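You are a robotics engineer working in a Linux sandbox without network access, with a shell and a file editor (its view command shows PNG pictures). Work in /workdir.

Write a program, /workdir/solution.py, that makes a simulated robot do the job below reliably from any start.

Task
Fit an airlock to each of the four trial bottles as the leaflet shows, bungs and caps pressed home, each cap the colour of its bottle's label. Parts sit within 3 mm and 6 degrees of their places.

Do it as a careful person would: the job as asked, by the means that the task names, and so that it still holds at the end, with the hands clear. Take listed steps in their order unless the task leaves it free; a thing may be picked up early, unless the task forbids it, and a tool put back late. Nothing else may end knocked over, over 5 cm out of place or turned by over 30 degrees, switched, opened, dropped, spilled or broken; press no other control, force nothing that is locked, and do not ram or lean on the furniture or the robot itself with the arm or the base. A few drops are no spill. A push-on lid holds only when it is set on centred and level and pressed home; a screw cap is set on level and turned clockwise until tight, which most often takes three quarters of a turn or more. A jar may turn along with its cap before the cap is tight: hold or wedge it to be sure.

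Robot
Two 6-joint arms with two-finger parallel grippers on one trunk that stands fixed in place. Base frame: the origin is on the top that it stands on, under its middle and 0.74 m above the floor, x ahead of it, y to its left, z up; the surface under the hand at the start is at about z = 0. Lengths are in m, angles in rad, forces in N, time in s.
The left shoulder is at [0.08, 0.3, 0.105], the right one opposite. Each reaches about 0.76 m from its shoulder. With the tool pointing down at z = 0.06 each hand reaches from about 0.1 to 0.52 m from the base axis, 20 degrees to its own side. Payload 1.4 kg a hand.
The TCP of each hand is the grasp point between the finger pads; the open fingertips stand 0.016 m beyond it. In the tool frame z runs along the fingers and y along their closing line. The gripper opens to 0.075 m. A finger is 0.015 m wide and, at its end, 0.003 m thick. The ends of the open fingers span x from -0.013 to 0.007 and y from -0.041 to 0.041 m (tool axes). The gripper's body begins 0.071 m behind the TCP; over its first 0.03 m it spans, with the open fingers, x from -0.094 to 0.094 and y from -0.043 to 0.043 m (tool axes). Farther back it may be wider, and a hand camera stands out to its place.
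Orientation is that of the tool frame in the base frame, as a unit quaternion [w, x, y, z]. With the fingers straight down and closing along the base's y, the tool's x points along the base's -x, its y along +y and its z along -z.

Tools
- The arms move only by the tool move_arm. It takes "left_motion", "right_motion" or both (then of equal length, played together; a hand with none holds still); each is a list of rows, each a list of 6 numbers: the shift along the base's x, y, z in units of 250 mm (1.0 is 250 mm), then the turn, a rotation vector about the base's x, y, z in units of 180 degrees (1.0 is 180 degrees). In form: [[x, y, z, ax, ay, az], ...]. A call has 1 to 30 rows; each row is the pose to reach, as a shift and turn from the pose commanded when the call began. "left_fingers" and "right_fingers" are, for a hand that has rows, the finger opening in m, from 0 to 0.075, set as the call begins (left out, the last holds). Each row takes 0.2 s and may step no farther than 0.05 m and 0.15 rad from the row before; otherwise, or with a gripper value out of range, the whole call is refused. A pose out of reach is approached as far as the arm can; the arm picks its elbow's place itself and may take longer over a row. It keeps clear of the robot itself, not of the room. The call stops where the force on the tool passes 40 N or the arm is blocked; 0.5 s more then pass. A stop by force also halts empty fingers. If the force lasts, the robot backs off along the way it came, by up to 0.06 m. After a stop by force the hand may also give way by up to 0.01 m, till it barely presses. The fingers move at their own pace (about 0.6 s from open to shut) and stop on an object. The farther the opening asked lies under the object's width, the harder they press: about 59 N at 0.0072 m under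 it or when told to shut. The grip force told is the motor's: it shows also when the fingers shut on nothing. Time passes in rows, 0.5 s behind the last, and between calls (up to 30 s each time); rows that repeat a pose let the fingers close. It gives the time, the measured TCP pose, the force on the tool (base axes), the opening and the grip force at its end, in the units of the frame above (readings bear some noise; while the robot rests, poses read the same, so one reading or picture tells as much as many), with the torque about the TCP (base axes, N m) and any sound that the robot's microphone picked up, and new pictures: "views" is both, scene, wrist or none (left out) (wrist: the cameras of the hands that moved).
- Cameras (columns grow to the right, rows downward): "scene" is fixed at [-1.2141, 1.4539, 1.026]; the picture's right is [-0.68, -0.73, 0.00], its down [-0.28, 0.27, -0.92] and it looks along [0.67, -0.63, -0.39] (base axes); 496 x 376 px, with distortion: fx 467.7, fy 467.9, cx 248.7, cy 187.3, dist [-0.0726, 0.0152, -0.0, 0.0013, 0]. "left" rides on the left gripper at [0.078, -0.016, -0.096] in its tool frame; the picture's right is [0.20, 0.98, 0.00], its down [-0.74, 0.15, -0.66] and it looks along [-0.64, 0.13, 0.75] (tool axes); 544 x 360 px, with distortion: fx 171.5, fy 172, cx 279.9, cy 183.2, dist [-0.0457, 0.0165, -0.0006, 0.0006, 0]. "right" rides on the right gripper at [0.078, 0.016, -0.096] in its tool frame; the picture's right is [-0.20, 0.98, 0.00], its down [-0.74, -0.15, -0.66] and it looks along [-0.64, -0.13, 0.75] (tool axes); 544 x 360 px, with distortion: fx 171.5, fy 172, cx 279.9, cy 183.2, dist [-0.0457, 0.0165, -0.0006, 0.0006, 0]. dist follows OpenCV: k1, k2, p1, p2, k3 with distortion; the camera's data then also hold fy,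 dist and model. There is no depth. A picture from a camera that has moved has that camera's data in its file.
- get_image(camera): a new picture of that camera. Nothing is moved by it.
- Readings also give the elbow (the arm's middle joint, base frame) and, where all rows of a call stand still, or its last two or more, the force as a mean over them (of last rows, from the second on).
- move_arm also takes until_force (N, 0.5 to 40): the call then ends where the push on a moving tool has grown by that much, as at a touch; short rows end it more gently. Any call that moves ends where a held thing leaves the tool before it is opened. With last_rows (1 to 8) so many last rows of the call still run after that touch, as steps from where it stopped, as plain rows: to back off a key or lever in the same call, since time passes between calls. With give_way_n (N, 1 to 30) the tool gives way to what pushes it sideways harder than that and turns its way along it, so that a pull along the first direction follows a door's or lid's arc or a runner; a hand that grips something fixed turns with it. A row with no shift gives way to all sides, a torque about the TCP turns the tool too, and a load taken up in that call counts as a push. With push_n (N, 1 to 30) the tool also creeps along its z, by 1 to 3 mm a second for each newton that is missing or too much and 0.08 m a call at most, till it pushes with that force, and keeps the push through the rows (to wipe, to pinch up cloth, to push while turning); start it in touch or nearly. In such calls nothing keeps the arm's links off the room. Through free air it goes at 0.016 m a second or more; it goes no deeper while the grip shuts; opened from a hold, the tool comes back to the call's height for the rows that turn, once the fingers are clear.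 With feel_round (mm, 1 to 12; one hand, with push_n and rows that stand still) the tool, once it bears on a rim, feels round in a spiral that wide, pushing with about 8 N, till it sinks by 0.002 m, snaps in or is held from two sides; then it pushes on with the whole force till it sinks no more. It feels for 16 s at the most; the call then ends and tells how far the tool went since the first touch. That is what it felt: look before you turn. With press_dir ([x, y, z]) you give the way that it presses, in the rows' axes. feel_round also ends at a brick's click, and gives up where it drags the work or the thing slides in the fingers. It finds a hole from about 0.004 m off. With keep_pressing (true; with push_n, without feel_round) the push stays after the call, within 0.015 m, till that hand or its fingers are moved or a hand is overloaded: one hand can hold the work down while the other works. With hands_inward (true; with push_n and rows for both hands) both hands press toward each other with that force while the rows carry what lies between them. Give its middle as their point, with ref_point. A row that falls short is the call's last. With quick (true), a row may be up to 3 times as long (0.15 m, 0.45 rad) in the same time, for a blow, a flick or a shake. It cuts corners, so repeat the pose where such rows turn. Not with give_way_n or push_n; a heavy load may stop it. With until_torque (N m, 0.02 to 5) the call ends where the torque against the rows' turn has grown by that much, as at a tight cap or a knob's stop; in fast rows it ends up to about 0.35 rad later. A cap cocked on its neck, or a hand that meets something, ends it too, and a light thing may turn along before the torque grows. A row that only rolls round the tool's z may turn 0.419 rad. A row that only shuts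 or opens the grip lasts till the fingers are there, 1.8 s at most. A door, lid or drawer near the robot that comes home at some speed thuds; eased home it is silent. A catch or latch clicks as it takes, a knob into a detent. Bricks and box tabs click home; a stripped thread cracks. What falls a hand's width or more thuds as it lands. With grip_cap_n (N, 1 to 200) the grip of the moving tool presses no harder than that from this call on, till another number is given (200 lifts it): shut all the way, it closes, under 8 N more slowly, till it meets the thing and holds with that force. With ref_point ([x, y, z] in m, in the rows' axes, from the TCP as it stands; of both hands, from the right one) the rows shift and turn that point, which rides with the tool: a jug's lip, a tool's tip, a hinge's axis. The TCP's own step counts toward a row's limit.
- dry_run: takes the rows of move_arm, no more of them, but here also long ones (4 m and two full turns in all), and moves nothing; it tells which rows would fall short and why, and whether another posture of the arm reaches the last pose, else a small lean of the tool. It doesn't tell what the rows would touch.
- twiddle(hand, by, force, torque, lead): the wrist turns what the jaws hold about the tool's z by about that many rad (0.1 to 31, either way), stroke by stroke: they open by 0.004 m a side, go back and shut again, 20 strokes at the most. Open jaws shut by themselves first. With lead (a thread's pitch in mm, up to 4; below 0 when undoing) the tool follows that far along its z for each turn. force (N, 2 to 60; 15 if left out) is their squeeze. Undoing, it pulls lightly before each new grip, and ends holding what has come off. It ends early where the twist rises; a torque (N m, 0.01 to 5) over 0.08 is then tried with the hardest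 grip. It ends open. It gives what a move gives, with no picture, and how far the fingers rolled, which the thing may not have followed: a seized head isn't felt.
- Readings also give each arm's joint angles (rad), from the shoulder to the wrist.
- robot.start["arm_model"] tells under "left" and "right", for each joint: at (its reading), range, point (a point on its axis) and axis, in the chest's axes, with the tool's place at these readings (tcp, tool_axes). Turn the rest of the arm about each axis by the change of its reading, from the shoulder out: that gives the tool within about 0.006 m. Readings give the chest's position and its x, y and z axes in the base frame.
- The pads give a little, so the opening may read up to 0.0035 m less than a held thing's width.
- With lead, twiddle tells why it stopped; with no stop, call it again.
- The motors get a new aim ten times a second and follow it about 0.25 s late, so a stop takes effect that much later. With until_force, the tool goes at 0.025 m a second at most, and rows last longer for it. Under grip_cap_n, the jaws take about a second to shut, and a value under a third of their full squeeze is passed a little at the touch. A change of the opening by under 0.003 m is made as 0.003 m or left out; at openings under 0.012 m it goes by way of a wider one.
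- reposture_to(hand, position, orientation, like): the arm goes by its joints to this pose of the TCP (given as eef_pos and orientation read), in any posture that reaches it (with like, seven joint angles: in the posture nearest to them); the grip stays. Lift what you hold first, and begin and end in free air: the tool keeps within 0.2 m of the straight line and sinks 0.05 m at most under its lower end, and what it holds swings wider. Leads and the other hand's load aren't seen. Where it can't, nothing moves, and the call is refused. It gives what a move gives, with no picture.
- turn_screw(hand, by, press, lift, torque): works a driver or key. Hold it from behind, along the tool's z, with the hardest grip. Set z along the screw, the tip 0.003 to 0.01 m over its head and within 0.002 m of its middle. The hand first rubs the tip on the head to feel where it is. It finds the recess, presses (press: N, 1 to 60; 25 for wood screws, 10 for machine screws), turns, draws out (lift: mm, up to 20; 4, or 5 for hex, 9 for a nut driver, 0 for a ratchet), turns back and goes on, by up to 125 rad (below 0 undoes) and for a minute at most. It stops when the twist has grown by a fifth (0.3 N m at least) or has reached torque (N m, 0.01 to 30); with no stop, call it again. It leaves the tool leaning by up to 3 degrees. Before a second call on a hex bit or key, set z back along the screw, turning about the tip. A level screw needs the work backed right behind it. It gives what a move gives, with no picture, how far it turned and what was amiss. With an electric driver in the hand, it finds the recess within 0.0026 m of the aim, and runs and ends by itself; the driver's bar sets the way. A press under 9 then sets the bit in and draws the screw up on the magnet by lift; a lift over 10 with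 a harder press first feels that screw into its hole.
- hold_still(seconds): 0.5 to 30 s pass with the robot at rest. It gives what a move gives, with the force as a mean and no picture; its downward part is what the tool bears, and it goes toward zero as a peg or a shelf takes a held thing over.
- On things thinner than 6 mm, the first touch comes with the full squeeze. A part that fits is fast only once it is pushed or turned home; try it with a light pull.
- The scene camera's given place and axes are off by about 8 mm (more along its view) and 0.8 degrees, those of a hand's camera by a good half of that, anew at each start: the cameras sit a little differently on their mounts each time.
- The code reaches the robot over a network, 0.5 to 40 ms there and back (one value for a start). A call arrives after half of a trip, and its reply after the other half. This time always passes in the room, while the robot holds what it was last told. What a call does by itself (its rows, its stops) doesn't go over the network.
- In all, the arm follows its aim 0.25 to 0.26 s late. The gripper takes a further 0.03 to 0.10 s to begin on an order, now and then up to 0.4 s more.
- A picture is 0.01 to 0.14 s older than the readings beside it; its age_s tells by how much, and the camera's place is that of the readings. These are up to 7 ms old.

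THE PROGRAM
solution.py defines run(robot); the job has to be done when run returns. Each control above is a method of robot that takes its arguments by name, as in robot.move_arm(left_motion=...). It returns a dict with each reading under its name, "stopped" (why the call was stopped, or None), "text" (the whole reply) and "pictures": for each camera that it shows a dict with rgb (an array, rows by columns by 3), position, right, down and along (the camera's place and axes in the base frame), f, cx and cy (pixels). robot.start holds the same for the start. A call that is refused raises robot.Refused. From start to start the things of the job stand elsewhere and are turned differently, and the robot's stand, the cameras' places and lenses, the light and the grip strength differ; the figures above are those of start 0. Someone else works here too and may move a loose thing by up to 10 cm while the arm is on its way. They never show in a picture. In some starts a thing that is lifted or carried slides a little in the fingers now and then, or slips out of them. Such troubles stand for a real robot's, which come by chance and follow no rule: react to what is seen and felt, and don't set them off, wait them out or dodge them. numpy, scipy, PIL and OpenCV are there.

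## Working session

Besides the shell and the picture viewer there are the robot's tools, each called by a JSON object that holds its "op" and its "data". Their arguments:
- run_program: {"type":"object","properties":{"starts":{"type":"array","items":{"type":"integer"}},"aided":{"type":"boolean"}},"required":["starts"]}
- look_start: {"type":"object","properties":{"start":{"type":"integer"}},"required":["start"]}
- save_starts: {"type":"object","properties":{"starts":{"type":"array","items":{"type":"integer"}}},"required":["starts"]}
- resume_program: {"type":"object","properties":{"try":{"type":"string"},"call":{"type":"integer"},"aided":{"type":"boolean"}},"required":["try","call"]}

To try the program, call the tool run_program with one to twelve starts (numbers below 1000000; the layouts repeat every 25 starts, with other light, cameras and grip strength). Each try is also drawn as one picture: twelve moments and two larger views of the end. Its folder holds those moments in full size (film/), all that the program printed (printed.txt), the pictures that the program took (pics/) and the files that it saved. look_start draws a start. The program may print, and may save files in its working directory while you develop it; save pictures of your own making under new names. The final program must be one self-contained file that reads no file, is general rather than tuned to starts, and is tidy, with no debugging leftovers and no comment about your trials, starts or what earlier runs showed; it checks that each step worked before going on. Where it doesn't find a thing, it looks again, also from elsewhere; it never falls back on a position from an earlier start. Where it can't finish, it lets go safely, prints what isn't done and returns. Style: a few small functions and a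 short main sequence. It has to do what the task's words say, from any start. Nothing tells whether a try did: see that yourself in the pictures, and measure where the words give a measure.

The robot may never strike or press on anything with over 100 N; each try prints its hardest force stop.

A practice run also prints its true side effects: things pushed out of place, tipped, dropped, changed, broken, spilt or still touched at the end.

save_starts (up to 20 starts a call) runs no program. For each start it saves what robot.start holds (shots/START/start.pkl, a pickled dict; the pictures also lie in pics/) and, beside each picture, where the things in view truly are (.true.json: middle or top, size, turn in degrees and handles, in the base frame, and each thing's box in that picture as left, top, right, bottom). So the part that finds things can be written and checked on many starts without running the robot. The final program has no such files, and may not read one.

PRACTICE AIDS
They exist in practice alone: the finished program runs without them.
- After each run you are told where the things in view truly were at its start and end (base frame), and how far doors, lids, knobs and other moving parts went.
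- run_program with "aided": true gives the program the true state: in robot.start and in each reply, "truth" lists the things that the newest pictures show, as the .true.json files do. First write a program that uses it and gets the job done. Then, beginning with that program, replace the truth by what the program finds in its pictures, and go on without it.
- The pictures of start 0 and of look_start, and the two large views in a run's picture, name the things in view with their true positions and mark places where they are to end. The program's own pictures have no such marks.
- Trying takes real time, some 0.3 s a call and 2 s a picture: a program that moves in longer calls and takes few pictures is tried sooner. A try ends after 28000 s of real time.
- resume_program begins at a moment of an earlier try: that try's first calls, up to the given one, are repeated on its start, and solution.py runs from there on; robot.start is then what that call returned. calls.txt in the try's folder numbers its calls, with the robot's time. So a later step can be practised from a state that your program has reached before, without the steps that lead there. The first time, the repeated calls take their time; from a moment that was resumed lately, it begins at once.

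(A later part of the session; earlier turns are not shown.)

```bash
cd /workdir && grep -v "view \|grab\|press" runs/037_start320/trace.txt | cut -c1-210 | head -70
```

```text
c56 t92   end 2.58 [-149.1 -195.5   28. ] [-0. -0.  1.]
c56 t92   end 3.16 [  41.5 -293.1   28. ] [-0. -0.  1.]
c56 t92   end 2.25 [-117.2 -335.4   28. ] [-0. -0.  1.]
c56 t92   end 2.27 [ 195.8 -362.9   11. ] [ 1.  0. -0.]
c56 t92   missing 22 []
c56 t92   missing 22 []
c56 t92 labels ['red', 'yellow', 'green', 'blue']
c56 t92 plan left bung [-33.4 364.1  24.5] tilt 0 pitch 30 merit 0.98 goal
c59 t118   close True 0.75 err [-0.1  1.8 -0.5] tilt 0.1/0 true [-33. 364.  25.]
c72 t145   hand 2 1.12/1.12 [ 0.6 -0.1  0.3  0. ] err [-0.2 -0.5  0.4] tilt 2.1/1 true [ -60. -119.  168.]
c80 t158   slide True [ 0.7 -0.5  1.4]/1 [ 0.7 -0.4  1.5]/-1
c86 t166 FIT bung True
c86 t166 plan left bung [-137.7  334.6   24.5] tilt 0 pitch 30 merit 0.98 goal
c90 t174   close True 0.82 err [-0.6  0.9 -0.5] tilt 0.0/0 true [-137.  334.   25.]
c103 t201   hand 2 0.91/0.89 [ 0.1  0.1 -1.1 -1.1] err [-0.4  0.1  1.1] tilt 1.9/0 true [-60. -39. 170.]
c106 t207   slide True [-0.1  0.2  1.9]/-0 [ 0.3 -0.1  1.9]/-0
c112 t214 FIT bung True
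c112 t214 plan left bung [-75.4 236.   24.5] tilt 0 pitch 30 merit 0.97 goal
c116 t221   close True 0.76 err [-0.6  1.  -0.5] tilt 0.0/0 true [-75. 235.  25.]
c128 t244   hand 2 0.96/0.96 [0.3 0.8 0.  0.3] err [-0.4  1.   1.2] tilt 1.9/0 true [-61.  40. 170.]
c141 t265   slide True [-0.2  0.7  1.9]/2 [-0.4  0.3  1.8]/1
c147 t273 FIT bung True
c147 t273 plan left bung [-183.8  260.8   15.3] tilt 72 pitch -80 merit 0.38 DETOUR [-235.   405.    16.3]
c151 t284   close True 0.82 err [-1.1  0.2  0.4] tilt 72.2/74 true [-183.  261.   15.]
c160 t300 plan left bung [-235.   405.    16.3] tilt 90 pitch -45 merit 0.92 goal
c165 t310   EXAMINE bung 0.83 [-1.   0.   0.3] err [-2.   2.1  0.3] tilt 72.0/74 true [-229.  409.   15.]
c165 t310 plan left bung [-231.   411.1   15.3] tilt 72 pitch 35 merit 0.95 goal
c169 t316   close True 0.82 err [-2.2  0.8  0.3] tilt 72.1/74 true [-229.  409.   15.]
c179 t336   hand 2 1.39/1.41 [-0.5  0.5 -0.3  0.6] err [-0.3 -0.1  1. ] tilt 2.9/1 true [-59. 121. 171.]
c188 t351   slide True [0.5 0.4 2.1]/1 [-0.2  0.3  1.5]/2
c194 t359 FIT bung True
c194 t359 plan left body [159.1 357.4  26. ] tilt 90 pitch -55 merit 0.80 goal
c198 t366   close True 0.63 err [0.8 0.3 0. ] tilt 90.1/90 true [159. 357.  26.]
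c205 t383 TROUBLE the left arm was held up: stopped in row 4 (left hand): the held thing left the tool; the commanded pose is now the measured one
c210 t388   missing 2 []
c210 t388 plan left body [161.7 350.1  26. ] tilt 90 pitch -55 merit 0.81 goal
c213 t394   close True 0.63 err [0.9 0.4 1. ] tilt 89.8/89 true [161. 349.  25.]
c225 t422   hand 2 1.35/1.39 [ 0.6  0.4 -1.8 -0.7] err [-0.4 -1.5  1.4] tilt 1.2/1 true [ -59. -120.  218.]
c234 t438   slide True [ 0.7  0.6 22.6]/2 [-0.1 -0.2  2.7]/-1
c241 t449   confirm 0.33
c241 t449 FIT body True
c241 t449 plan left body [-15.7 288.5  25.9] tilt 90 pitch 100 merit 0.64 goal
c245 t458   close True 0.60 err [ 0.2 -0.1 -0. ] tilt 89.8/90 true [-16. 288.  26.]
c256 t480   LOCK [ 1.3  1.6  1.8  0.1 -0.4  0.3]
c256 t480   hand 2 0.91/0.91 [ 0.7  0.2 -1.1  0.3] err [-1.6 -0.3  0.5] tilt 0.9/0 true [-58. -38. 220.]
c264 t496   slide False [ 0.   0.1 13.4]/1 [ 1.   1.1 11.5]/3
c265 t497 TROUBLE the left arm was held up: it fell short
c268 t506 TROUBLE the left arm was held up: it fell short
c269 t510 TROUBLE the left arm was held up: stopped in row 16 (left hand): the force on the tool passed its limit at 86 N (the readings are from after the stop); the commanded pose is now the measured one
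c270 t514 TROUBLE the left arm was held up: stopped in row 16 (left hand): the force on the tool passed its limit at 42 N (the readings are from after the stop); the commanded pose is now the measured one
c278 t529 plan left body [80. 15. 26.] tilt 90 pitch 90 merit 0.71 goal
c283 t540   EXAMINE body 0.53 [-0.1 -1.  -0. ] err [-0.1 -0.2 -0. ] tilt 90.0/90 true [ 78. -15.  26.]
c283 t540 plan left body [ 77.9 -15.2  26. ] tilt 90 pitch 80 merit 0.63 goal
c286 t548 TROUBLE the left arm was held up: stopped in row 19 (left hand): the arm was blocked (upper arm on something outside); the commanded pose is now the measured one
c286 t548 plan right body [ 77.9 -15.2  26. ] tilt 90 pitch -60 merit 0.60 goal
c291 t564   close True 0.66 err [-1.1  3.5  0. ] tilt 90.3/90 true [ 78. -15.  26.]
c306 t593   hand 2 1.41/1.40 [ 1.1  0.1 -3.4 -0.2] err [-0.1  0.1  0.6] tilt 0.2/0 true [-61. -41. 222.]
c323 t623   slide False [-1.5 -0.8 47.6]/21
c327 t626   hand 2 1.50/1.50 [ 0.3 -0.  -0.2  0.1] err [-0.4  1.   1.6] tilt 0.7/0 true [-57. -43. 219.]
c344 t656   slide False [-1.6  0.3 49.3]/22
c359 t679 TROUBLE the right arm was held up: stopped in row 6 (right hand): the force on the tool passed its limit at 42 N (the readings are from after the stop); the commanded pose is now the measured one
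c362 t690 TROUBLE the right arm was held up: it fell short
c363 t692 TROUBLE the right arm was held up: it fell short
c364 t693 TROUBLE the right arm was held up: stopped in row 5 (right hand): the force on the tool passed its limit at 46 N (the readings are from after the stop); the commanded pose is now the measured one
c370 t705 plan left body [80.  0. 30.] tilt 90 pitch 90 merit 0.61 goal
c374 t715   EXAMINE body 0.58 [-0.1 -1.  -0. ] err [-0.1  0.3 -0. ] tilt 90.0/90 true [79. -5. 26.]
c374 t715 plan right body [78.9 -4.7 26. ] tilt 90 pitch -45 merit 0.56 goal
c378 t720   close True 0.66 err [0.3 0.5 0.1] tilt 89.8/90 true [79. -5. 26.]
c392 t748   hand 2 1.39/1.38 [-0.4  0.7 -1.4 -0.7] err [ 0.1 -0.9  1.2] tilt 1.8/2 true [-62. -41. 213.]
c400 t763   slide False [ 0.4 -0.6 20.3]/3
```

```bash
cd /workdir && cat src/e_arms.py src/f_routes.py src/g_survey.py
```

```text
# ---------------------------------------------------------------------------- the arms

WIDE_OPEN = 0.075
FINGER = np.array([[7, 0, 11], [-6, 0, 11], [7, 3, 11], [-6, 3, 11], [7, 0, -80], [7, 28, -62], [7, 28, -82],
                   [-58, 0, -40], [-90, 0, -60], [-90, 28, -80]]) / 1000
PALM = np.array([[x, y, z] for x in (-94, 7) for y in (-46, 46) for z in (-66, -140)]) / 1000

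# Balls (x, y, z, radius) that cover a finger, the rest of the hand, and the upper arm, forearm and wrist.
FINGER_BALLS = np.array([[4, 1, 11, 3], [-4, 1, 11, 3], [2, 3, 2, 5], [-9, 3, 1, 5], [0, 6, -11, 7], [-17, 6, -12, 7],
                         [-3, 9, -26, 11], [-28, 8, -27, 11], [-8, 14, -48, 17], [-44, 14, -52, 18],
                         [-76, 14, -69, 20], [-8, 14, -72, 18]]) / 1000
HAND_BALLS = np.array([[-18, 24, -82, 27], [-18, -24, -82, 27], [-68, 24, -82, 29], [-68, -24, -82, 29],
                       [-44, 0, -120, 37], [-44, 0, -166, 38], [5, 0, -124, 11], [30, 0, -121, 12],
                       [55, 0, -118, 17]]) / 1000
LINK_BALLS = {1: np.array([[0, 0, 190, 45], [0, 0, 264, 58]]) / 1000,
              2: np.array([[-50, 0, 50, 50], [-60, 0, 100, 40], [-60, 0, 150, 40], [-60, 0, 200, 40]]) / 1000,
              3: np.array([[0, 0, 0, 47], [-66, 0, 74, 44], [-40, 0, 30, 38]]) / 1000}
CAMERA_BALL = np.array([0, 0, -0.018, 0.021])
STIFFNESS = np.array([70, 70, 70, 9, 9, 9])     # of the joints, in N m per rad
BACKLASH = np.array([0.0017, 0, 0, 0, 0, 0])    # how far a joint that bears no weight trails its motor
FOOT = Scene([Thing(cone(0, 0.118, 0.056) + box(0.038, 0.101, 0, 0.06), np.eye(4))])
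UPPER_ARM = Scene([Thing(cone(0, 0.264, 0.033), np.eye(4))])


class Trouble(Exception):
    """A step did not go as planned, near this place."""

    def __init__(self, what, place=BLOCK.place):
        super().__init__(what)
        self.place = place


def eased(count):
    share = np.arange(1, count + 1) / count
    return share * share * (3 - 2 * share)


def as_far_as(path, row, short):
    """The aim on a path of rows at which the robot stopped, given how far short of which row that was."""
    step = step_between(path[row - 1], path[row])
    return nudged(path[row - 1], step * ramp(short, length(step[:3]) + 1e-6, 0))


class Arm:
    """One arm: its readings, what it holds, and its moves, all in true poses in the board's frame."""

    def __init__(self, robot, side):
        self.robot, self.side, self.other, self.table_colour = robot, side, None, None
        self.shunned = []       # joint angles that the arm has lately failed to get to
        self.load, self.grip, self.radius, self.heard = None, None, 0, ""
        self.foot = np.array([*robot.start["arm_model"][side]["point"][0][:2], 0])
        self.joints = np.zeros(6)
        self.take(robot.start)
        self.aim = self.reading
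        picture = robot.start["pictures"][side]
        axes = Rotation.from_matrix(np.transpose([picture[k] for k in ("right", "down", "along")])).as_matrix()
        self.model = Calibration(frame(self.foot), inverse(self.reading) @ frame(picture["position"] - self.foot, axes))

    def take(self, reply):
        rotation = Rotation.from_quat(np.roll(reply[self.side + "_orientation"], -1)).as_matrix()
        self.reading = frame(np.array(reply[self.side + "_eef_pos"]) - self.foot, rotation)
        motors, self.opening = joints_for(self.reading), reply[self.side + "_gripper_width"]
        self.joints = self.joints.clip(motors - BACKLASH, motors + BACKLASH)

    @property
    def tool(self):
        return self.model.tool(self.joints)

    def send(self, aims, fingers=None, **options):
        """Play aims, given as the arm would read them. Returns why it stopped, if it did."""
        if fingers is not None:
            options[self.side + "_fingers"] = float(np.clip(fingers, 0, WIDE_OPEN))
        for first in range(0, len(aims), 30):
            path = np.array([self.aim, *aims[first:first + 30]])
            rows = step_between(self.aim, path[1:]) / np.repeat([0.25, np.pi], 3)
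            try:
                reply = self.robot.move_arm(**{self.side + "_motion": rows.tolist()}, **options)
            except self.robot.Refused as refusal:
                return str(refusal)
            self.take(reply)
            self.other.take(reply)
            self.aim, self.heard = path[-1], self.heard + str(reply.get("heard", ""))
            if reply["stopped"]:
                self.aim = self.reading
                return reply["stopped"]
            if short := re.search(r"out of reach.*?row (\d+): (.*?); short by ([\d.]+) m", reply["text"]):
                self.aim = as_far_as(path, int(short[1]), float(short[3]))
                return short[2]
            if self.load and fingers is None and not self.holds():
                return f"the {self.load.kind.name} has slipped"

    def swing(self, joints, **options):
        """Go straight in joint space."""
        start = joints_for(self.aim)
        samples = tool_at(start + np.linspace(0, 1, 21)[:, None] * (joints - start))
        steps = step_between(samples[:-1], samples[1:])
        count = int(30 * max(length(steps[:, :3]).max() / 0.04, length(steps[:, 3:]).max() / 0.13)) + 1
        aims = tool_at(start + np.append(eased(count), 1)[:, None] * (joints - start))
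        stopped = self.send(aims, **options)
        miss = step_between(self.aim, self.reading)
        self.aim = nudged(self.aim, 0.5 * miss)
        if stopped or length(miss[:3]) > 0.02 or length(miss[3:]) > 0.1:
            self.aim = self.reading
            raise self.held_up(joints, stopped or "it fell short")

    def move(self, aims):
        stopped = self.send(aims)
        if stopped:
            raise self.held_up(self.joints, stopped)

    def held_up(self, joints, why):
        """The trouble to report. The posture is shunned from now on, unless it is only that the load slipped."""
        if not self.load or self.holds():
            self.shunned.append(joints)
        return Trouble(f"the {self.side} arm was held up: {why}", self.tool[:3, 3])

    def step_to(self, tool):
        joints = self.model.joints(tool)
        if joint_slack(joints) < -0.03:
            raise Trouble(f"the {self.side} arm cannot reach that far")
        return step_between(tool_at(self.joints), tool_at(joints))

    def glide(self, tool, pace=0.012):
        """Go straight to a pose nearby, making up for what the arm misses its aim by at present."""
        step = self.step_to(tool)
        count = int(1.5 * max(length(step[:3]) / pace, length(step[3:]) / 0.1)) + 1
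        self.move(nudged(self.aim, np.append(eased(count), 1)[:, None] * step))

    def settle(self, tool, point=np.zeros(3), tolerance=0.0005):
        """Bring a point of the hand right over its place. Friction repeats itself if the hand comes from above."""
        for attempt in range(14):
            miss = carry(tool, point[None])[0] - carry(self.tool, point[None])[0]
            if attempt and length(miss * [1, 1, 0.4]) < tolerance * (1 + 0.06 * attempt):
                return
            step = self.step_to(tool if attempt < 2 else shifted(self.tool, miss.clip(-0.002, 0.002)))
            aim = nudged(self.aim, step * (0.7 if attempt else 1))
            self.move(shifted(aim, np.array([[0.005], [0.005], [0.0025], [0], [0]]) * UP))

    def bent(self, joints, point, force):
        """The aim that makes the soft joints, at these angles, press the point straight down."""
        links = self.model.links(joints)[..., :6, :, :]
        axes = (links[..., :3, :3] @ AXES[..., None])[..., 0]
        return joints - force * np.cross(axes, point[..., None, :] - links[..., :3, 3])[..., 2] / STIFFNESS

    def press(self, joints, point, force):
        """Returns whether the arm could build up the force."""
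        start, end = joints_for(self.aim), self.bent(joints, point, force)
        count = int(np.abs(end - start).max() / 0.03) + 2
        return not self.send(tool_at(start + np.append(eased(count), 1)[:, None] * (end - start)))

    def set_fingers(self, opening, **options):
        self.send([self.aim] * 2, opening, **options)

    def grab(self, part, radius):
        """Close the fingers on a part where it has this radius."""
        self.send([self.aim] * 7, fingers=0, grip_cap_n=part.kind.squeeze)
        self.load, self.grip, self.radius = part, inverse(self.tool) @ part.pose, radius
        self.grip[1, 3] = 0

    def holds(self):
        return -0.009 < self.opening - 2 * self.radius < 0.004 and self.opening > 0.003

    def tip(self):
        """The held part's lower end, in the tool's frame."""
        return self.grip[:3, 3] - self.load.kind.half_length * self.grip[:3, 2]

    def tool_joints(self, pose):
        """The joint angles that bring the held part to a pose."""
        return self.model.joints(pose @ inverse(self.grip))

    def look(self):
        picture = self.robot.get_image(camera=self.side)["pictures"][self.side]
        view = View(picture, self.joints, self.model.camera(self.joints), self.table_colour)
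        self.blank_out(view, self.tool)
        return view

    def blank_out(self, view, tool):
        """Mark what this hand, at that pose, covers in a view."""
        for corners in (PALM, *((FINGER + [0, self.opening / 2, 0]) * [1, side, 1] for side in (1, -1))):
            hull = cv2.convexHull(view.project(carry(tool, corners)).round().astype(np.int32))
            cv2.fillConvexPoly(view.free, hull, 0)
            cv2.polylines(view.free, [hull], True, 0, 4)

    def held(self):
        """The part in the fingers, if any, at its present pose."""
        if self.load:
            self.load.pose = self.tool @ self.grip
        return [self.load] if self.load else []

    def balls(self, links, opening):
        """Centres and radii of balls that cover the arm, given the frames of its links."""
        finger = FINGER_BALLS + [0, opening / 2, 0, 0]
        camera = np.append(carry(self.model.mount, CAMERA_BALL[None, :3]), CAMERA_BALL[3])
        hand = np.vstack([finger, finger * [1, -1, 1, 1], HAND_BALLS, camera])
        groups = {**LINK_BALLS, 6: hand}
        centres = np.concatenate([carry(links[..., i, :, :], group[:, :3]) for i, group in groups.items()], -2)
        return centres, np.concatenate([group[:, 3] for group in groups.values()])

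    def readiness(self, joints):
        """From 0 to 1: how far joint angles are from the arm's limits, from those that it failed to get to,
        and from a stretched elbow or a wrist bent far aside, where its readings are least true.
        """
        apart = length(joints[..., None, :] - np.reshape(self.shunned, (-1, 6))).min(-1, initial=1)
        truth = ramp(joints[..., 2], 0.45, 0.95) * ramp(np.abs(joints[..., 4]), 1.55, 0.85)
        return ramp(joint_slack(joints), 0.03, 0.2) * ramp(apart, 0.1, 0.5) * truth

    def own_room(self, joints, opening):
        """How far the wrist and the hand keep from this arm's foot and upper arm, as the robot reckons it."""
        links, first = link_frames(joints), len(LINK_BALLS[1]) + len(LINK_BALLS[2])
        centres, radii = self.balls(links, opening)
        centres, radii = centres[..., first:, :], radii[first:]
        beside_arm = carry(inverse(links[..., 1, :, :]), centres)
        return np.minimum(FOOT.gaps(centres, radii), UPPER_ARM.gaps(beside_arm, radii)).min(-1)

    def clearance(self, joints, scene):
        """The least distance of the arm and its load from the scene and from the arm itself."""
        gaps = scene.gaps(*self.balls(self.model.links(joints), self.opening)).min(-1)
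        gaps = np.minimum(gaps, self.own_room(joints, self.opening) + 0.008)
        if self.load:
            balls, poses = self.load.kind.balls, self.model.tool(joints) @ self.grip
            gaps = np.minimum(gaps, scene.gaps(carry(poses, balls[:, :3]), balls[:, 3]).min(-1))
        return gaps

    def as_thing(self):
        centres, radii = self.balls(self.model.links(self.joints), self.opening)
        return Thing(Shape(np.c_[centres, np.outer(radii, [1, 1, 0.85]), np.ones(len(radii))], []), np.eye(4))
# ---------------------------------------------------------------------------- routes


def free_lines(arm, starts, ends, scene, margins):
    """Which straight lines in joint space keep their distance; it may be less at their two ends."""
    starts, ends = np.broadcast_arrays(starts, ends)
    span = np.abs(ends - starts) @ [0.45, 0.45, 0.35, 0.25, 0.18, 0.12]
    share = np.linspace(0, 1, int(span.max() / 0.025) + 3)
    along = span[:, None] * share
    needed = np.minimum(margins[0] + 0.08 * along, margins[1] + 0.08 * (span[:, None] - along)).clip(None, 0.018)
    joints = starts[:, None] + share[:, None] * (ends - starts)[:, None]
    slack = joint_slack(joints)
    within = slack >= np.minimum(slack[:, :1], slack[:, -1:]).clip(None, 0.1) - 0.05
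    return (within & (arm.clearance(joints, scene) >= needed)).all(1)


def route(arm, goal, scene):
    """Joint angles to pass on the way to the goal, found among random stops in between; none if it is barred."""
    start = arm.joints
    first, last = arm.clearance(np.array([start, goal]), scene) - 0.002
    if free_lines(arm, start[None], goal, scene, (first, last))[0]:
        return [goal]
    for spread in (0.2, 0.35, 0.6, 0.25, 0.45, 0.8):
        stops = start + RANDOM.uniform(0, 1, (300, 1)) * (goal - start) + RANDOM.normal(0, spread, (300, 6))
        stops = stops.clip(JOINT_LOW + 0.12, JOINT_HIGH - 0.12)
        stops = stops[(arm.clearance(stops, scene) > 0.025) & (joint_slack(stops) > 0.11)]
        stops = stops[np.argsort(length(stops - start) + length(stops - goal))[:60]]
        if not len(stops):
            continue
        early = free_lines(arm, start, stops, scene, (first, 1))
        late = free_lines(arm, stops, goal, scene, (1, last))
        if (early & late).any():
            return [stops[np.argmax(early & late)], goal]
        for stop in stops[early][:8] if late.any() else []:
            joined = free_lines(arm, stop, stops[late][:12], scene, (1, 1))
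            if joined.any():
                return [stop, stops[late][np.argmax(joined)], goal]
    return []


def follow(arm, stops):
    if not stops:
        raise Trouble(f"there is no free way for the {arm.side} arm")
    for joints in stops:
        if np.abs(joints - arm.joints).max() > 0.02:
            arm.swing(joints)
# ---------------------------------------------------------------------------- the first look round

# Poses of the left hand (x, y, z in the base frame, yaw and pitch in degrees); the right hand mirrors them.
SURVEY = [(0.46, 0.36, 0.19, 20, 20), (0.37, 0.33, 0.16, 120, -20), (0.44, 0.17, 0.19, 100, -25),
          (0.39, 0.18, 0.19, -40, 40), (0.35, 0.32, 0.16, -110, -30), (0.32, 0.39, 0.15, -80, -30),
          (0.16, 0.14, 0.20, -80, 35), (0.17, 0.15, 0.18, -10, 20), (0.25, 0.30, 0.17, -30, 15),
          (0.18, 0.40, 0.15, 20, 10)]
REST = (0.22, 0.42, 0.27, 25, 40)
UNSEEN = [Thing(box(1, 1, -0.2, 0.1), np.eye(4)),                                            # table and parts
          Thing(box(0.2, 1, 0, 1, x=0.78) + box(1, 0.2, 0, 1, y=-0.73), np.eye(4)),           # walls
          Thing(box(0.07, 0.25, 0, 0.15) + box(0.07, 0.29, 0, 0.13), frame([0.27, 0, 0]))]    # bottles and rack


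def posture(arm, pose):
    x, y, z, yaw, pitch = np.array(pose) * ([1, -1, 1, -1, 1] if arm.side == "right" else 1)
    return joints_for(frame([x, y, z] - arm.foot, hand_rotation(*np.radians([yaw, pitch]))))


def look_round(arm):
    """Pictures from all survey poses, on ways that are safe wherever the board lies."""
    scene, views = Scene(UNSEEN), []
    arm.swing(joints_for(frame(arm.reading[:3, 3] + 0.05 * UP, turn([0, -0.15, 0]) @ arm.reading[:3, :3])),
              fingers=WIDE_OPEN)
    for pose in [*SURVEY, REST]:
        with suppress(Trouble):
            follow(arm, route(arm, posture(arm, pose), scene))
        views.append(arm.look())
    return views
```

```bash
cd /workdir && cat src/h_grasps.py src/i_bench.py
```

```text
# ---------------------------------------------------------------------------- choosing grasps

YAWS = np.radians(np.arange(-180, 180, 10))
PITCHES = np.radians([*range(-140, -60, 10), *range(-60, 60, 5), *range(60, 141, 10)])
LIFT, ROOM = 0.04, 0.006
FINGERTIP = np.array([[0.007, 0, 0.013], [-0.006, 0, 0.013]])


def grasps(kind):
    """Tool poses in the part's frame, by grip, hold and yaw about its axis, and how good each hold is."""
    pitch, depth = (a.ravel() for a in np.meshgrid(PITCHES, [0.003, 0.007, 0.01]))
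    pinch = np.c_[np.full_like(depth, -0.001), 0 * depth, depth]
    down = np.c_[np.sin(pitch), 0 * pitch, np.cos(pitch)]
    height = kind.grips[:, :1] + dot(FINGERTIP[:, None] - pinch, down).max(0)
    poses = frame(height[..., None, None] * UP, hand_rotation(YAWS, pitch[:, None])) @ frame(-pinch)[:, None]
    liking = (1 - (depth / 0.014) ** 3) * (1 - 0.2 * np.abs(np.abs(pitch) - 0.5))
    return poses, liking * 0.85 ** np.arange(len(kind.grips))[:, None]


def comfort(arm, tools, radius, scene, force=0):
    """From 0 to 1: how far the arm is from its limits and from other things, at each pose and above it."""
    joints = arm.model.joints(shifted(tools[..., None, :, :], np.linspace(0, LIFT, 3)[:, None] * UP))
    ease = arm.readiness(joints).min(-1) * ramp(np.abs(tools[..., 2, 1]), 0.8, 0)
    able = ease > 0
    if able.any():
        pressing = arm.bent(joints[able, 0], tools[able, :3, 3], force)
        centres, radii = arm.balls(arm.model.links(joints[able]), 2 * (radius + ROOM))
        gaps = scene.gaps(centres, radii)
        room = ramp((gaps / np.clip(0.5 * radii, 0.002, 0.012)).min((1, 2)), 0.2, 1.2) * (0.7 + 10 * gaps.mean((1, 2)))
        room *= ramp(arm.own_room(joints[able], 2 * (radius + ROOM)).min(1), 0.002, 0.018)
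        room *= ramp(arm.own_room(pressing, 2 * radius), -0.015, 0.005)
        ease[able] *= room * ramp(joint_slack(pressing), -0.1, 0.08)
    return ease


class Stop:
    """A pose for a part, with the comfort of each arm's grasps there."""

    def __init__(self, bench, part, pose, force=0, without=None):
        self.part, self.pose, (self.grasps, self.liking) = part, pose, grasps(part.kind)
        scene = Scene(bench.things(part, without))
        self.ease = np.array([[comfort(arm, tools, radius, scene, force)
                               for tools, radius in zip(pose @ self.grasps, part.kind.grips[:, 1])]
                              for arm in bench.arms])


class Move:
    """The best way for either arm to bring a part from one stop to another."""

    def __init__(self, bench, start, end):
        merits = np.sqrt(start.ease.max(-1) * end.ease.max(-1)) * start.liking
        side, grip, hold = np.unravel_index(merits.argmax(), merits.shape)
        self.merit, self.arm, self.part, self.goal = merits.max(), bench.arms[side], start.part, end.pose
        self.grasp = start.grasps[grip, hold, start.ease[side, grip, hold].argmax()]
        self.radius = start.part.kind.grips[grip, 1]


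def best_of(moves):
    return max(moves, key=lambda move: move.merit)


def spare_poses(bench, part, away_from=None):
    """Ways to lay the part down, or to stand it up, at a few roomy and level spots near it."""
    spots = np.mgrid[-0.25:0.13:0.015, -0.48:0.46:0.015, 0:1].reshape(3, -1).T
    spots[:, 2], level = ground_height(spots), turn(YAWS[::4, None] * UP)[:, 0]
    spots = spots[np.ptp(ground_height(spots[:, None] + (part.kind.half_length + 0.015) * level), axis=1) == 0]
    scene, chosen = Scene([thing for thing in bench.things(part) if thing not in (MAT, TABLE)]), []
    merit = 2 * scene.gaps(spots, part.kind.half_length + 0.02) + scene.gaps(spots + 0.09 * UP, 0.06)
    merit -= 0.05 * length(spots - part.place) + (length(spots - away_from.place) < 0.18 if away_from else 0)
    for _ in range(3):
        chosen.append(spots[merit.argmax()])
        merit[length(spots - chosen[-1]) < 0.1] = -1
    if part.kind is BODY:
        axes = level
    elif part.axis[2] < -0.5:
        axes = np.vstack([level, UP, -UP])
    else:
        axes = UP[None] if part.kind is CAP else np.vstack([level, UP])
    return resting(part.kind, frame_along(np.array(chosen)[:, None], axes).reshape(-1, 4, 4))


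def detour(bench, part, end=None, away_from=None):
    """The best move to a spare pose, such that the part can go on from there to the end."""
    start, moves = Stop(bench, part, part.pose), []
    for stop in (Stop(bench, part, pose) for pose in spare_poses(bench, part, away_from)):
        moves.append(Move(bench, start, stop))
        moves[-1].merit *= 0.05 + 0.7 * (Move(bench, stop, end).merit if end else 0)
    return best_of(moves)


def clearing(bench, part):
    """Moves that take a neighbour away from the part, rated by how much easier that makes it to get at."""
    for neighbour in [other for other in bench.loose if 0 < length(other.place - part.place) < 0.15]:
        move = detour(bench, neighbour, away_from=part)
        move.merit *= 0.1 + Stop(bench, part, part.pose, without=neighbour).ease.max()
        yield move


def plan(bench, parts, goal):
    """Move one of the parts to the goal; failing that, to where it is easier to take, or clear its neighbour."""
    end = Stop(bench, parts[0], goal, parts[0].kind.push)
    end.ease[:, parts[0].kind.low] = 0
    move = best_of(Move(bench, Stop(bench, part, part.pose), end) for part in parts)
    if move.merit < 0.35:
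        move = best_of([move] + [detour(bench, part, end) for part in parts])
    if move.merit < 0.02:
        move = best_of([move, *clearing(bench, move.part)])
    if not move.merit:
        raise Trouble("neither hand can get at the part")
    return move
# ---------------------------------------------------------------------------- the bench

SEARCH_PLACES = [np.array([x, y, 0.02]) for x in (-0.19, 0.08) for y in (-0.42, -0.26, -0.09, 0.09, 0.26, 0.42)]
ROUND_ABOUT = 0.012 * np.vstack([np.zeros(3), np.eye(3), -np.eye(3)])


class Bench:
    """What is known of the arms, the furniture and the parts."""

    def __init__(self, robot):
        self.arms = left, right = Arm(robot, "left"), Arm(robot, "right")
        left.other, right.other = right, left
        self.fixtures, self.loose, self.fitted, self.not_there = list(FURNITURE), [], [], []
        self.backdrops = [WALLS]    # what pale parts are hard to make out against
        self.strictness = 1.0       # lowered whenever a whole search fails

    def survey(self):
        """Calibrate both arms and find the parts. Returns the colours of the labels."""
        views = [view for arm in self.arms for view in self.take_bearings(arm)]
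        self.backdrops.append(find_leaflet(views, Scene(FURNITURE)))
        self.fixtures.append(self.backdrops[-1])
        for _ in range(2):
            self.find_missing(views)
        return read_labels(views, Scene(FURNITURE))

    def take_bearings(self, arm):
        views, scene = look_round(arm), Scene(FURNITURE)
        arm.model.find_board(views)
        arm.model.fit(views, [MAT, RACK, BLOCK], scene, [28, 22, 16, 12], keep=False)
        arm.model.fit(views, LANDMARKS, scene, [9, 6, 4, 3, 2, 2])
        arm.table_colour = table_colour(views, scene)
        for view in views:
            view.table_colour = arm.table_colour
        foot = arm.model.foot[:3, 3] * [1, 1, 0]
        self.fixtures.append(Thing(cone(0, 0.15, 0.055) + box(0.045, 0.105, 0, 0.025), frame(foot)))
        self.fixtures.append(Thing(cone(0, 0.9, 0.04), frame(foot - arm.foot)))
        return views

    def things(self, *but):
        """All that stands on the table."""
        return self.fixtures + [part for part in self.loose + self.fitted if part not in but]

    def around(self, arm, *but):
        """All that an arm has to keep clear of."""
        return self.things(*but) + [arm.other.as_thing()]

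    def landmarks(self):
        return LANDMARKS + [part for part in self.fitted if part.kind in (BUNG, BODY)]

    def fitted_at(self, place):
        """The parts that are fitted to the bottle under a place, by kind."""
        return {part.kind: part for part in self.fitted if length((part.place - place)[:2]) < 0.02}

    def missing(self):
        wanted = list(ALL_PARTS)
        for part in self.loose + self.fitted + [arm.load for arm in self.arms if arm.load]:
            wanted.remove((part.kind, part.colour))
        return wanted

    def find_missing(self, views):
        found = find_parts(self.missing(), views, self.things() + self.not_there, 0.33 * self.strictness)
        for part in found:
            if part.kind is CUP:
                part.sure = turn_closed_end_up(part, views, Scene(self.things())) > 1 and part.axis[2] > 0.9
        self.loose += found

    def search(self, near):
        """Look over the table, from a place outward, until no part is missing."""
        views = []
        for place in [near] + sorted(SEARCH_PLACES, key=lambda place: length(place - near)):
            if not self.missing():
                return
            views += self.look_at(place, UP, 0.22)
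            if len(views) > 1:
                self.find_missing(views)
        self.not_there, self.strictness = [], max(0.85 * self.strictness, 0.6)

    def go(self, arm, joints):
        """Bring the arm to these joint angles, after the other arm has made way if it must."""
        if joint_slack(joints) < -0.03:
            raise Trouble(f"the {arm.side} arm cannot reach that far")
        line = np.linspace(arm.joints, joints, 12)[1:]
        crowded = arm.clearance(line, Scene([arm.other.as_thing()])).min() < 0.015
        stops = [] if crowded else route(arm, joints, Scene(self.around(arm)))
        if not stops:
            self.park(arm.other)
            stops = route(arm, joints, Scene(self.around(arm)))
        if not stops:
            raise arm.held_up(joints, "there is no free way")
        follow(arm, stops)

    def park(self, arm):
        follow(arm, route(arm, posture(arm, REST), Scene(self.around(arm))))

    def back_off(self, arm):
        """Draw the hand out straight: upward with a load, else on the line that gets it clear soonest."""
        tool, share = arm.tool, np.linspace(0, 1, 5)[:, None]
        ways = np.vstack([UP] if arm.load else [share * UP - (1 - share) * tool[:3, 2], tool[:3, 0], tool[:3, 0] + UP])
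        lines = shifted(tool, unit(ways)[:, None] * np.arange(0, 0.08, 0.005)[:, None])
        joints = arm.model.joints(lines)
        room = arm.clearance(joints, Scene(self.around(arm)))
        room = np.where(joint_slack(joints) > 0, room.clip(None, 0.014), -0.02)
        best = np.argmax(room.sum(1) + 10 * room[:, 1:9].min(1))
        if room[best].argmax():
            arm.glide(lines[best, room[best].argmax()])

    def look(self, arm):
        view = arm.look()
        held = [part for each in self.arms for part in each.held()]
        arm.model.fit([view], self.landmarks(), Scene(self.around(arm) + held), [4, 3, 2, 2])
        return view

    def viewpoint(self, arm, place, axis, distance, subject, earlier):
        """A merit and joint angles for a clear view of a place: slanting down, about along the axis,
        and from another side than the earlier views.
        """
        ways, rolls = unit(RANDOM.normal(0, 1, (8000, 3)) + UP), RANDOM.uniform(-np.pi, np.pi, (8000, 1))
        cameras = frame_along(place + ways * distance * RANDOM.uniform(0.9, 1.7, (8000, 1)), -ways)
        cameras[:, :3, :3] @= turn(rolls * UP) @ turn([-0.45, 0, 0])
        joints = np.vstack([arm.joints, arm.model.joints(cameras @ inverse(arm.model.mount))])
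        joints = joints[arm.readiness(joints) > 0.5]
        cameras = arm.model.camera(joints)
        sight, travel = cameras[:, :3, 3] - place, length(joints - arm.joints)
        aside = unit(carry(inverse(cameras), place[None])[:, 0]) - [0, -0.435, 0.9]
        merit = (ramp(length(aside * [0.5, 1, 1]), 0.22, 0.12)
                 * ramp(np.abs(unit(sight) @ axis), 0.1, 0.75) * ramp(np.abs(unit(sight)[:, 2] - 0.6), 0.6, 0.15)
                 * ramp(np.abs(length(sight) - distance), 0.35, 0.02) * ramp(travel, 12, 0))
        for view in earlier:
            merit *= 0.1 + 0.9 * ramp(length(unit(sight) - unit(view.eye - place)), 0.15, 0.8)
        best, screens = np.argsort(-merit)[:600], Scene(self.around(arm, subject))
        scene = Scene(self.around(arm) + [Thing(arm.other.as_thing().shape, frame(-LIFT * UP))])
        merit = merit[best] * ramp(arm.clearance(joints[best], scene), 0.02, 0.03)
        merit *= np.mean([~screens.hides(point, cameras[best, :3, 3]) for point in place + ROUND_ABOUT], 0) ** 2
        merit *= 1 - 0.6 * Scene(self.backdrops).hides(place, place - sight[best] * place[2] / sight[best, 2:])
        return merit.max(), joints[best[merit.argmax()]]

    def nearer_first(self, place):
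        return sorted(self.arms, key=lambda arm: length(arm.model.foot[:3, 3] - place))

    def look_at(self, place, axis, distance, subject=None, earlier=()):
        """A picture of a place by the nearer empty hand that can get a good one, if any can."""
        for arm in np.repeat(self.nearer_first(place), 2):
            merit, joints = (0, None) if arm.load else self.viewpoint(arm, place, axis, distance, subject, earlier)
            if merit > 0.04:
                with suppress(Trouble):
                    follow(arm, route(arm, joints, Scene(self.around(arm))))
                    return [self.look(arm)]
        return []
```

```bash
cd /workdir && cat src/j_skills.py src/k_checks.py src/l_main.py
```

```text
# ---------------------------------------------------------------------------- taking and putting down

SLIDE = np.array([0.004, 0.0012, 0.004, 0.07, 0.025, 0.07])     # how a part may lie off in the fingers
SWIVEL = SLIDE * [1, 1, 1, 1, 6, 1]                             # and how, once it has swivelled
FLEX = 0.0003                                                   # how far the links give, in m per N
HOPS = np.vstack([np.zeros(3), turn(np.radians([120, 300, 60, 240, 180, 0])[:, None] * UP)[:, 0]])
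JIGGLE = np.array([[0.005 * np.cos(0.8 * i) * (i < 10), 0.005 * np.sin(0.8 * i) * (i < 10), -0.002 * min(i, 4)]
                   for i in range(12)])


def without_spin(old, new):
    """The new pose of a round part, turned about its axis to lie nearest to the old one."""
    angle = np.arccos(np.clip(old[:3, 2] @ new[:3, 2], -1, 1))
    about = unit(np.cross(old[:3, 2], new[:3, 2]) + 1e-7 * old[:3, 0])
    return nudged(old, np.r_[new[:3, 3] - old[:3, 3], angle * about])


def poses_near(pose):
    return nudged(pose, RANDOM.normal(0, 1, (16, 49, 6)) * [[[0.005, 0.005, 0, t, t, 0.15]] for t in [0, 0.2] * 8])


def examine(bench, part, views):
    """Find out afresh how a loose part lies, adding views from other sides until that is clear."""
    old, scene = part.pose, Scene(bench.things(part))
    poses = np.concatenate([poses_near(old), rough_poses(part.kind, part.kind.bulk(old))])
    for _ in range(4):
        views = views + bench.look_at(part.place, part.axis if part.kind is CUP else UP, 0.15, part, views)
        if len(views) < 2:
            continue
        if refine(part, poses, views, scene, tether=5) < 0.27 * bench.strictness:
            bench.loose.remove(part)
            bench.not_there.append(Thing(part.shape, old))
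            raise Trouble(f"the {part.kind.name} is not where it was seen", old[:3, 3])
        if part.kind is not CUP or turn_closed_end_up(part, views, scene) > 0.6:
            break
    part.pose, part.sure = without_spin(old, part.pose), True


def look_closely(bench, part, view):
    """Measure a loose part anew. Returns whether it lies just where it was thought to."""
    old, others = part.pose, bench.things(part)
    rival = refine(copy(part), rough_poses(part.kind, part.kind.bulk(old)), [view], Scene(others), tether=10)
    if refine(part, poses_near(old), [view], Scene(others), tether=10) > max(0.4, rival - 0.025):
        snap_to_edges(part, view, others)
        part.pose = without_spin(old, part.pose)
    else:
        part.pose = old
        examine(bench, part, [view])
    return length(part.place - old[:3, 3]) < 0.006 and part.axis @ old[:3, 2] > 0.985


def take(bench, move):
    """Pick the part up. Returns False, with nothing touched, if a close look calls for a new plan."""
    arm, part = move.arm, move.part
    if not part.sure:
        examine(bench, part, [])
        return False
    above = arm.model.joints(shifted(part.pose @ move.grasp, LIFT * UP))
    arm.set_fingers(2 * (move.radius + ROOM))
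    bench.go(arm, above)
    if not look_closely(bench, part, bench.look(arm)):
        return False
    tool = part.pose @ move.grasp
    if length(arm.joints - above) > 0.15:
        bench.go(arm, above)
    arm.glide(shifted(tool, 0.004 * UP))
    if arm.tool[2, 3] > tool[2, 3] + 0.012:
        bench.loose.remove(part)
        raise arm.held_up(arm.joints, "the fingers came down on something")
    arm.settle(tool, tolerance=0.001)
    bench.loose.remove(part)
    arm.grab(part, move.radius)
    if not arm.holds():
        raise Trouble(f"the fingers did not get the {part.kind.name}")
    arm.glide(shifted(arm.tool, LIFT * UP))
    return True


def easiest(bench, arm, goals, force=0, rises=(0,)):
    """Of these goals for the held part, turned any way about its axis and raised if need be, the easiest to reach."""
    goals = (goals[..., None, :, :] @ frame(np.zeros(3), turn(YAWS[:, None] * UP))).reshape(-1, 4, 4)
    for raised in (shifted(goals, rise * UP) for rise in rises):
        ease = comfort(arm, raised @ inverse(arm.grip), arm.radius, Scene(bench.things()), force)
        if ease.any():
            return raised[ease.argmax()]
    raise Trouble(f"the {arm.load.kind.name} lies badly in the fingers")


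def let_go(bench, arm, pose, parts):
    arm.set_fingers(2 * (arm.radius + ROOM))
    arm.load.pose = pose
    parts.append(arm.load)
    arm.load = None
    arm.glide(shifted(arm.tool, 0.015 * UP))
    bench.back_off(arm)


def set_down(bench, arm, goals):
    goal = easiest(bench, arm, goals, rises=(0, 0.004, 0.01, 0.025))
    bench.go(arm, arm.tool_joints(shifted(goal, LIFT * UP)))
    arm.glide(goal @ inverse(arm.grip), pace=0.008)
    arm.load.sure = arm.load.kind in (CUP, CAP)
    let_go(bench, arm, goal, bench.loose)


# ---------------------------------------------------------------------------- fitting


def rough_grip(arm, tool, views, slide):
    """The grip that fits the views best, should the part have slid or swivelled between the fingers."""
    slides = np.mgrid[-2:2.1:0.33, 0:1, -2:2.1:0.33, 0:1, -3:3.1:0.3, 0:1].reshape(6, -1).T
    grips = nudged(arm.grip, slides * slide)
    scores = edge_match(arm.load, tool @ grips, views)
    return grips[np.argmax(scores - 0.025 * length(slides))]


def fit_grip(bench, arm, tool, views, slide):
    """Fit the grip to the views, together with how far each camera strays from where it is thought to be.

    Returns how well it fits, the grip, and the tool's true pose.
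    """
    part, axes, pick = arm.load, np.kron(np.eye(2), tool[:3, :3]), np.eye(len(views) + 1)
    part.pose, views = tool @ rough_grip(arm, tool, views, slide), [copy(view) for view in views]
    poses, pivot, state = np.array([each.pose for each in [part] + views]), frame(part.place), np.zeros((len(pick), 6))
    trust = block_diag(axes @ np.diag(slide ** -2) @ axes.T, *[np.diag(STRAY ** -2)] * len(views))
    for reach in (6, 4, 3, 2, 2):
        scene, weight, pull = Scene(bench.things() + [part]), trust, -trust @ state.ravel()
        for view, own in zip(views, pick[1:]):
            for things, mix in ((bench.landmarks(), -own), ([part], pick[0] + pick[1] - own)):
                more = softened(*edge_evidence(view, things, scene, reach, pivot[:3, 3]), PLAY / 2)
                weight, pull = weight + np.kron(np.outer(mix, mix), more[0]), pull + np.kron(mix, more[1])
        state += np.linalg.solve(weight, pull).reshape(-1, 6)
        slid, *strays = nudged(pivot, state) @ inverse(pivot)
        for each, pose in zip([part] + views, ([strays[0] @ slid] + strays) @ poses):
            each.pose = pose
    grip = without_spin(arm.grip, inverse(tool) @ slid @ poses[0])
    return sum(share_on_edges(view, [part], scene) for view in views), grip, strays[0] @ tool


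def find_in_hand(bench, arm, views):
    """Measure the grip in the holding hand's view and others. A swivel is believed only where they show it clearly.

    Returns how well the part fits the views, and the motion from where the hand is thought to be to where it is.
    """
    views[0].pose, scene = arm.tool @ arm.model.mount, Scene(bench.things() + arm.held())
    for view in views:
        lock_on(view, bench.landmarks(), scene)
    tool = views[0].pose @ inverse(arm.model.mount)
    for view in views[1:]:
        arm.blank_out(view, tool)
    plain, swivelled = (fit_grip(bench, arm, tool, views, slide) for slide in (SLIDE, SWIVEL))
    score, arm.grip, tool = swivelled if swivelled[0] > plain[0] + 0.15 else plain
    return score / len(views), tool @ inverse(arm.tool)


def over_rim(arm, goal):
    """The goal; for a cup, which falls the last of its way, at the height where the fingertips just clear the body."""
    tips = carry(goal @ inverse(arm.grip), FINGERTIP)[:, 2].min()
    return shifted(goal, (MOUTH_HEIGHT + 0.0028 - tips) * UP) if arm.load.kind is CUP else goal


def line_up(bench, arm, goal):
    """Hold the part over the goal and look at it with both hands. Returns the goal as this arm has to aim for it."""
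    kind, from_aside = arm.load.kind, []
    for _ in range(4):
        goal, tip, axis = easiest(bench, arm, over_rim(arm, goal), kind.push), arm.tip(), arm.grip[:3, 2]
        bench.go(arm, arm.tool_joints(shifted(goal, (kind.entry + 0.018) * UP)))
        arm.settle(shifted(goal @ inverse(arm.grip), (kind.entry + 0.009) * UP), tip, tolerance=0.002)
        from_aside = bench.look_at(carry(arm.tool, tip[None])[0], arm.tool[:3, 1], 0.15, earlier=from_aside)
        score, stray = find_in_hand(bench, arm, [bench.look(arm)] + from_aside)
        if score > 0.3 * bench.strictness and length(arm.tip() - tip) < 0.006 and arm.grip[:3, 2] @ axis > 0.995:
            return inverse(stray) @ over_rim(arm, goal)
    raise Trouble(f"the {kind.name} does not lie in the fingers as it should")


def slide_in(arm, goal):
    """Lower the part to the goal, jiggling a bung or body that sticks. If it stands on a rim, lift it and say so."""
    kind, tool = arm.load.kind, goal @ inverse(arm.grip)
    arm.settle(shifted(tool, (kind.entry + 0.004) * UP), arm.tip())
    first = shifted(arm.tool, (tool[2, 3] + max(kind.entry - 0.014, 0.001) - arm.tool[2, 3]) * UP)
    for aim, allowed in ((first, kind.entry - 0.006), (shifted(tool, 0.001 * UP), 0.007 if kind.push else 0.004)):
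        arm.glide(aim, pace=0.0025 if kind is CAP else 0.006)
        if kind in (BUNG, BODY) and arm.held()[0].place[2] > goal[2, 3] + allowed:
            arm.move(shifted(arm.aim, JIGGLE))
        if arm.held()[0].place[2] > goal[2, 3] + allowed:
            arm.glide(shifted(tool, (kind.entry + 0.012) * UP))
            return False
    return True


def press_home(arm):
    """Press ever harder until the part snaps in, then let the arm unbend. Returns whether it is home."""
    start, height, point = arm.aim, arm.tool[2, 3], arm.held()[0].place
    for force in np.arange(10, 1.4 * arm.load.kind.push, 5):
        if "snap" in arm.heard or not arm.press(joints_for(start), point, force):
            break
    sunk = height - arm.tool[2, 3] - FLEX * force
    arm.press(joints_for(shifted(start, -max(sunk, 0) * UP)), point, 0)
    return "snap" in arm.heard or arm.load.kind is BODY


def grip_anew(arm, goal):
    """Take a fresh hold of a part that stands in its seat, with the fingertips well above the seat's rim."""
    part, arm.load = arm.load, None
    arm.set_fingers(2 * arm.radius + ROOM)
    part.pose = goal
    rise = goal[2, 3] + part.kind.grips[0, 0] + 0.001 - carry(arm.tool, FINGERTIP)[:, 2].min()
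    arm.settle(shifted(arm.tool, rise * UP), tolerance=0.001)
    arm.grab(part, arm.radius)


def drop_in(arm, goal):
    """Centre a cup and let it fall. Returns whether it has gone down, so that the fingers now close on nothing."""
    arm.settle(goal @ inverse(arm.grip), arm.tip(), tolerance=0.0004)
    cup, arm.load = arm.held()[0], None
    arm.set_fingers(2 * arm.radius + 0.003)
    arm.glide(shifted(arm.tool, 0.006 * UP))
    arm.grab(cup, arm.radius)
    return not arm.holds()


def bring_home(arm, goal):
    """Drop a cup in; press the other parts, with a fresh hold if need be. Returns whether it worked."""
    if arm.load.kind is CUP:
        return drop_in(arm, goal)
    if press_home(arm):
        return True
    grip_anew(arm, goal)
    return press_home(arm)


def insert(bench, arm, goal):
    """Fit the held part. A cup that does not go down, or a cap that does not even go in, must be upside down."""
    kind, went_in = arm.load.kind, False
    for hops in (HOPS[:1], HOPS, 1.5 * HOPS):
        aim, arm.heard = line_up(bench, arm, goal), ""
        if any(slide_in(arm, shifted(aim, kind.hop * hop)) for hop in hops):
            if bring_home(arm, aim):
                return let_go(bench, arm, goal, bench.fitted)
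            bench.back_off(arm)
            went_in = True
    if kind is CUP or kind is CAP and not went_in:
        arm.grip = arm.grip @ frame(np.zeros(3), turn([np.pi, 0, 0]))
    raise Trouble(f"the {kind.name} does not go home")
# ---------------------------------------------------------------------------- checking what is fitted

FLICK_PITCHES = np.radians([-40, -30, 30, 40, 50, 60, 70, 80])
FLICK_GAIN = 0.0005     # how far a cup slides with each flick of its body


def confirm(bench, part):
    """Look whether a fitted part stands at its place, from elsewhere too if need be."""
    views = []
    for axis in np.eye(3)[[2, 1, 0, 2]]:
        for view in bench.look_at(part.place, axis, 0.18, part, views):
            views.append(view)
            lock_on(view, LANDMARKS, Scene(bench.things()))
            if match(part, part.pose[None], [view], [1])[0] > 0.18:
                return
    bench.fitted.remove(part)
    raise Trouble(f"the {part.kind.name} has not stayed in its place", part.place)


def cup_offset(bench, body):
    """How far off the axis a cup stands in a fitted body; None if no cup shows in it."""
    mouth, views, best, clearest = body.place + BODY.half_length * UP, [], None, 0.42
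    marks = [bench.fitted_at(mouth)[BUNG], body]
    bench.park(bench.nearer_first(mouth)[1])
    for _ in range(4):
        for view in bench.look_at(mouth - CUP_DEPTH * UP, UP, 0.13, body, views):
            views.append(view)
            view = aligned(view, marks, Scene(bench.things()), (3, 2, 2), mouth, np.repeat([0.002, 0.003], 3))
            offset, clarity = cup_in_mouth(view, mouth)
            if clarity > clearest:
                best, clearest = offset, clarity
        if clearest > 0.6:
            break
    return best


def astride(bench, body, way):
    """The arm and tool pose that best put a fingertip on each side of a body's rim, closing along a given way."""
    tools = frame(np.zeros(3), hand_rotation(YAWS, FLICK_PITCHES[:, None])).reshape(-1, 4, 4)
    tips = carry(tools, FINGERTIP)
    lowest = tips[np.arange(len(tips)), tips[..., 2].argmin(1)]
    tools = shifted(tools, body.place + (BODY.half_length - 0.004) * UP - lowest)
    scene = Scene(bench.things(*bench.fitted_at(body.place).values()))
    merits = np.array([comfort(arm, tools, BODY.radius, scene) * (tools[:, :3, 1] @ way) ** 8 for arm in bench.arms])
    if not merits.any():
        raise Trouble("neither hand can get at the body")
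    side, best = np.unravel_index(merits.argmax(), merits.shape)
    return bench.arms[side], tools[best]


def flick(bench, body, offset):
    """Tip a body, within its play, toward its cup's side and let it spring back, so that the cup slides inward."""
    arm, tool = astride(bench, body, unit(offset))
    way = tool[:3, 1] * np.sign(tool[:3, 1] @ offset)
    arm.set_fingers(2 * (BODY.radius + ROOM))
    bench.go(arm, arm.model.joints(shifted(tool, 0.03 * UP)))
    for _ in range(min(round(length(offset) / FLICK_GAIN) - 1, 4)):
        arm.settle(shifted(tool, 0.008 * UP), tolerance=0.002)
        arm.settle(tool, tolerance=0.001)
        for _ in range(2):
            arm.glide(shifted(tool, (ROOM + 0.0035) * way), pace=0.004)
        arm.move([shifted(arm.aim, 0.015 * UP)] * 2)
    bench.back_off(arm)


def centre_cup(bench, body):
    """Measure the cup in a body and flick it toward the middle until it stands near enough."""
    for _ in range(5):
        offset = cup_offset(bench, body)
        if offset is None or length(offset) < 0.0013:
            return
        flick(bench, body, offset)
# ---------------------------------------------------------------------------- the job


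def empty_hands(bench):
    """Get both hands clear and empty. Returns the part that has slipped out, if one has."""
    lost = None
    for arm in bench.arms:
        if arm.load and not arm.holds():
            lost = arm.held()[0]
            arm.set_fingers(2 * (arm.radius + ROOM))
            arm.load = None
        bench.back_off(arm)
    for arm in bench.arms:
        if arm.load:
            bench.park(arm.other)
            set_down(bench, arm, spare_poses(bench, arm.held()[0]))
    return lost


def recover(bench, near):
    """Empty the hands and find all parts again. A cup that slipped out over a body may have fallen into place."""
    lost = empty_hands(bench)
    if lost:
        near, stack = lost.place, bench.fitted_at(lost.place)
        if lost.kind is CUP and list(stack) == [BUNG, BODY] and cup_offset(bench, stack[BODY]) is not None:
            lost.pose = shifted(stack[BUNG].pose, CUP.seat * UP)
            bench.fitted.append(lost)
    bench.search(near * [1, 1, 0] + 0.045 * UP)


def fetch(bench, colour, goal):
    """Fit a part of this colour at the goal, or else make one move toward that."""
    parts = [part for part in bench.loose if part.colour == colour]
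    if not parts:
        raise Trouble("the next part is nowhere in sight")
    move = plan(bench, parts, goal)
    if take(bench, move):
        if move.goal is goal:
            insert(bench, move.arm, goal)
        else:
            set_down(bench, move.arm, move.goal)


def fit(bench, kind, colour, neck):
    """Fit one part at a neck and check it, trying again after any trouble. Returns whether it is there."""
    goal, near = frame(neck + kind.seat * UP), None
    for arm in bench.arms:
        arm.shunned.clear()
    for _ in range(18):
        try:
            if near is not None:
                recover(bench, near)
            stack, near = bench.fitted_at(neck), None
            if kind not in stack:
                fetch(bench, colour, goal)
                continue
            if kind is BODY:
                confirm(bench, stack[BODY])
            if kind is CUP:
                centre_cup(bench, stack[BODY])
            break
        except Trouble as trouble:
            print(trouble)
            near = trouble.place
    return kind in bench.fitted_at(neck)


def clear_off(bench):
    """Put down whatever is still held and take both hands away."""
    for arm in bench.arms * 3:
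        with suppress(Trouble):
            empty_hands(bench)
            bench.park(arm)


def run(robot):
    bench = Bench(robot)
    labels, undone = bench.survey(), {}
    bench.search(BLOCK.place + 0.05 * UP)
    for kind in (BUNG, BODY, CUP, CAP):
        for neck, label in reversed(list(zip(NECKS, labels))):
            if label not in undone and not fit(bench, kind, label if kind is CAP else kind.name, neck):
                undone[label] = kind.name
    clear_off(bench)
    for label, name in undone.items():
        print(f"Not done: the {label} bottle's airlock, from its {name} on.")
```

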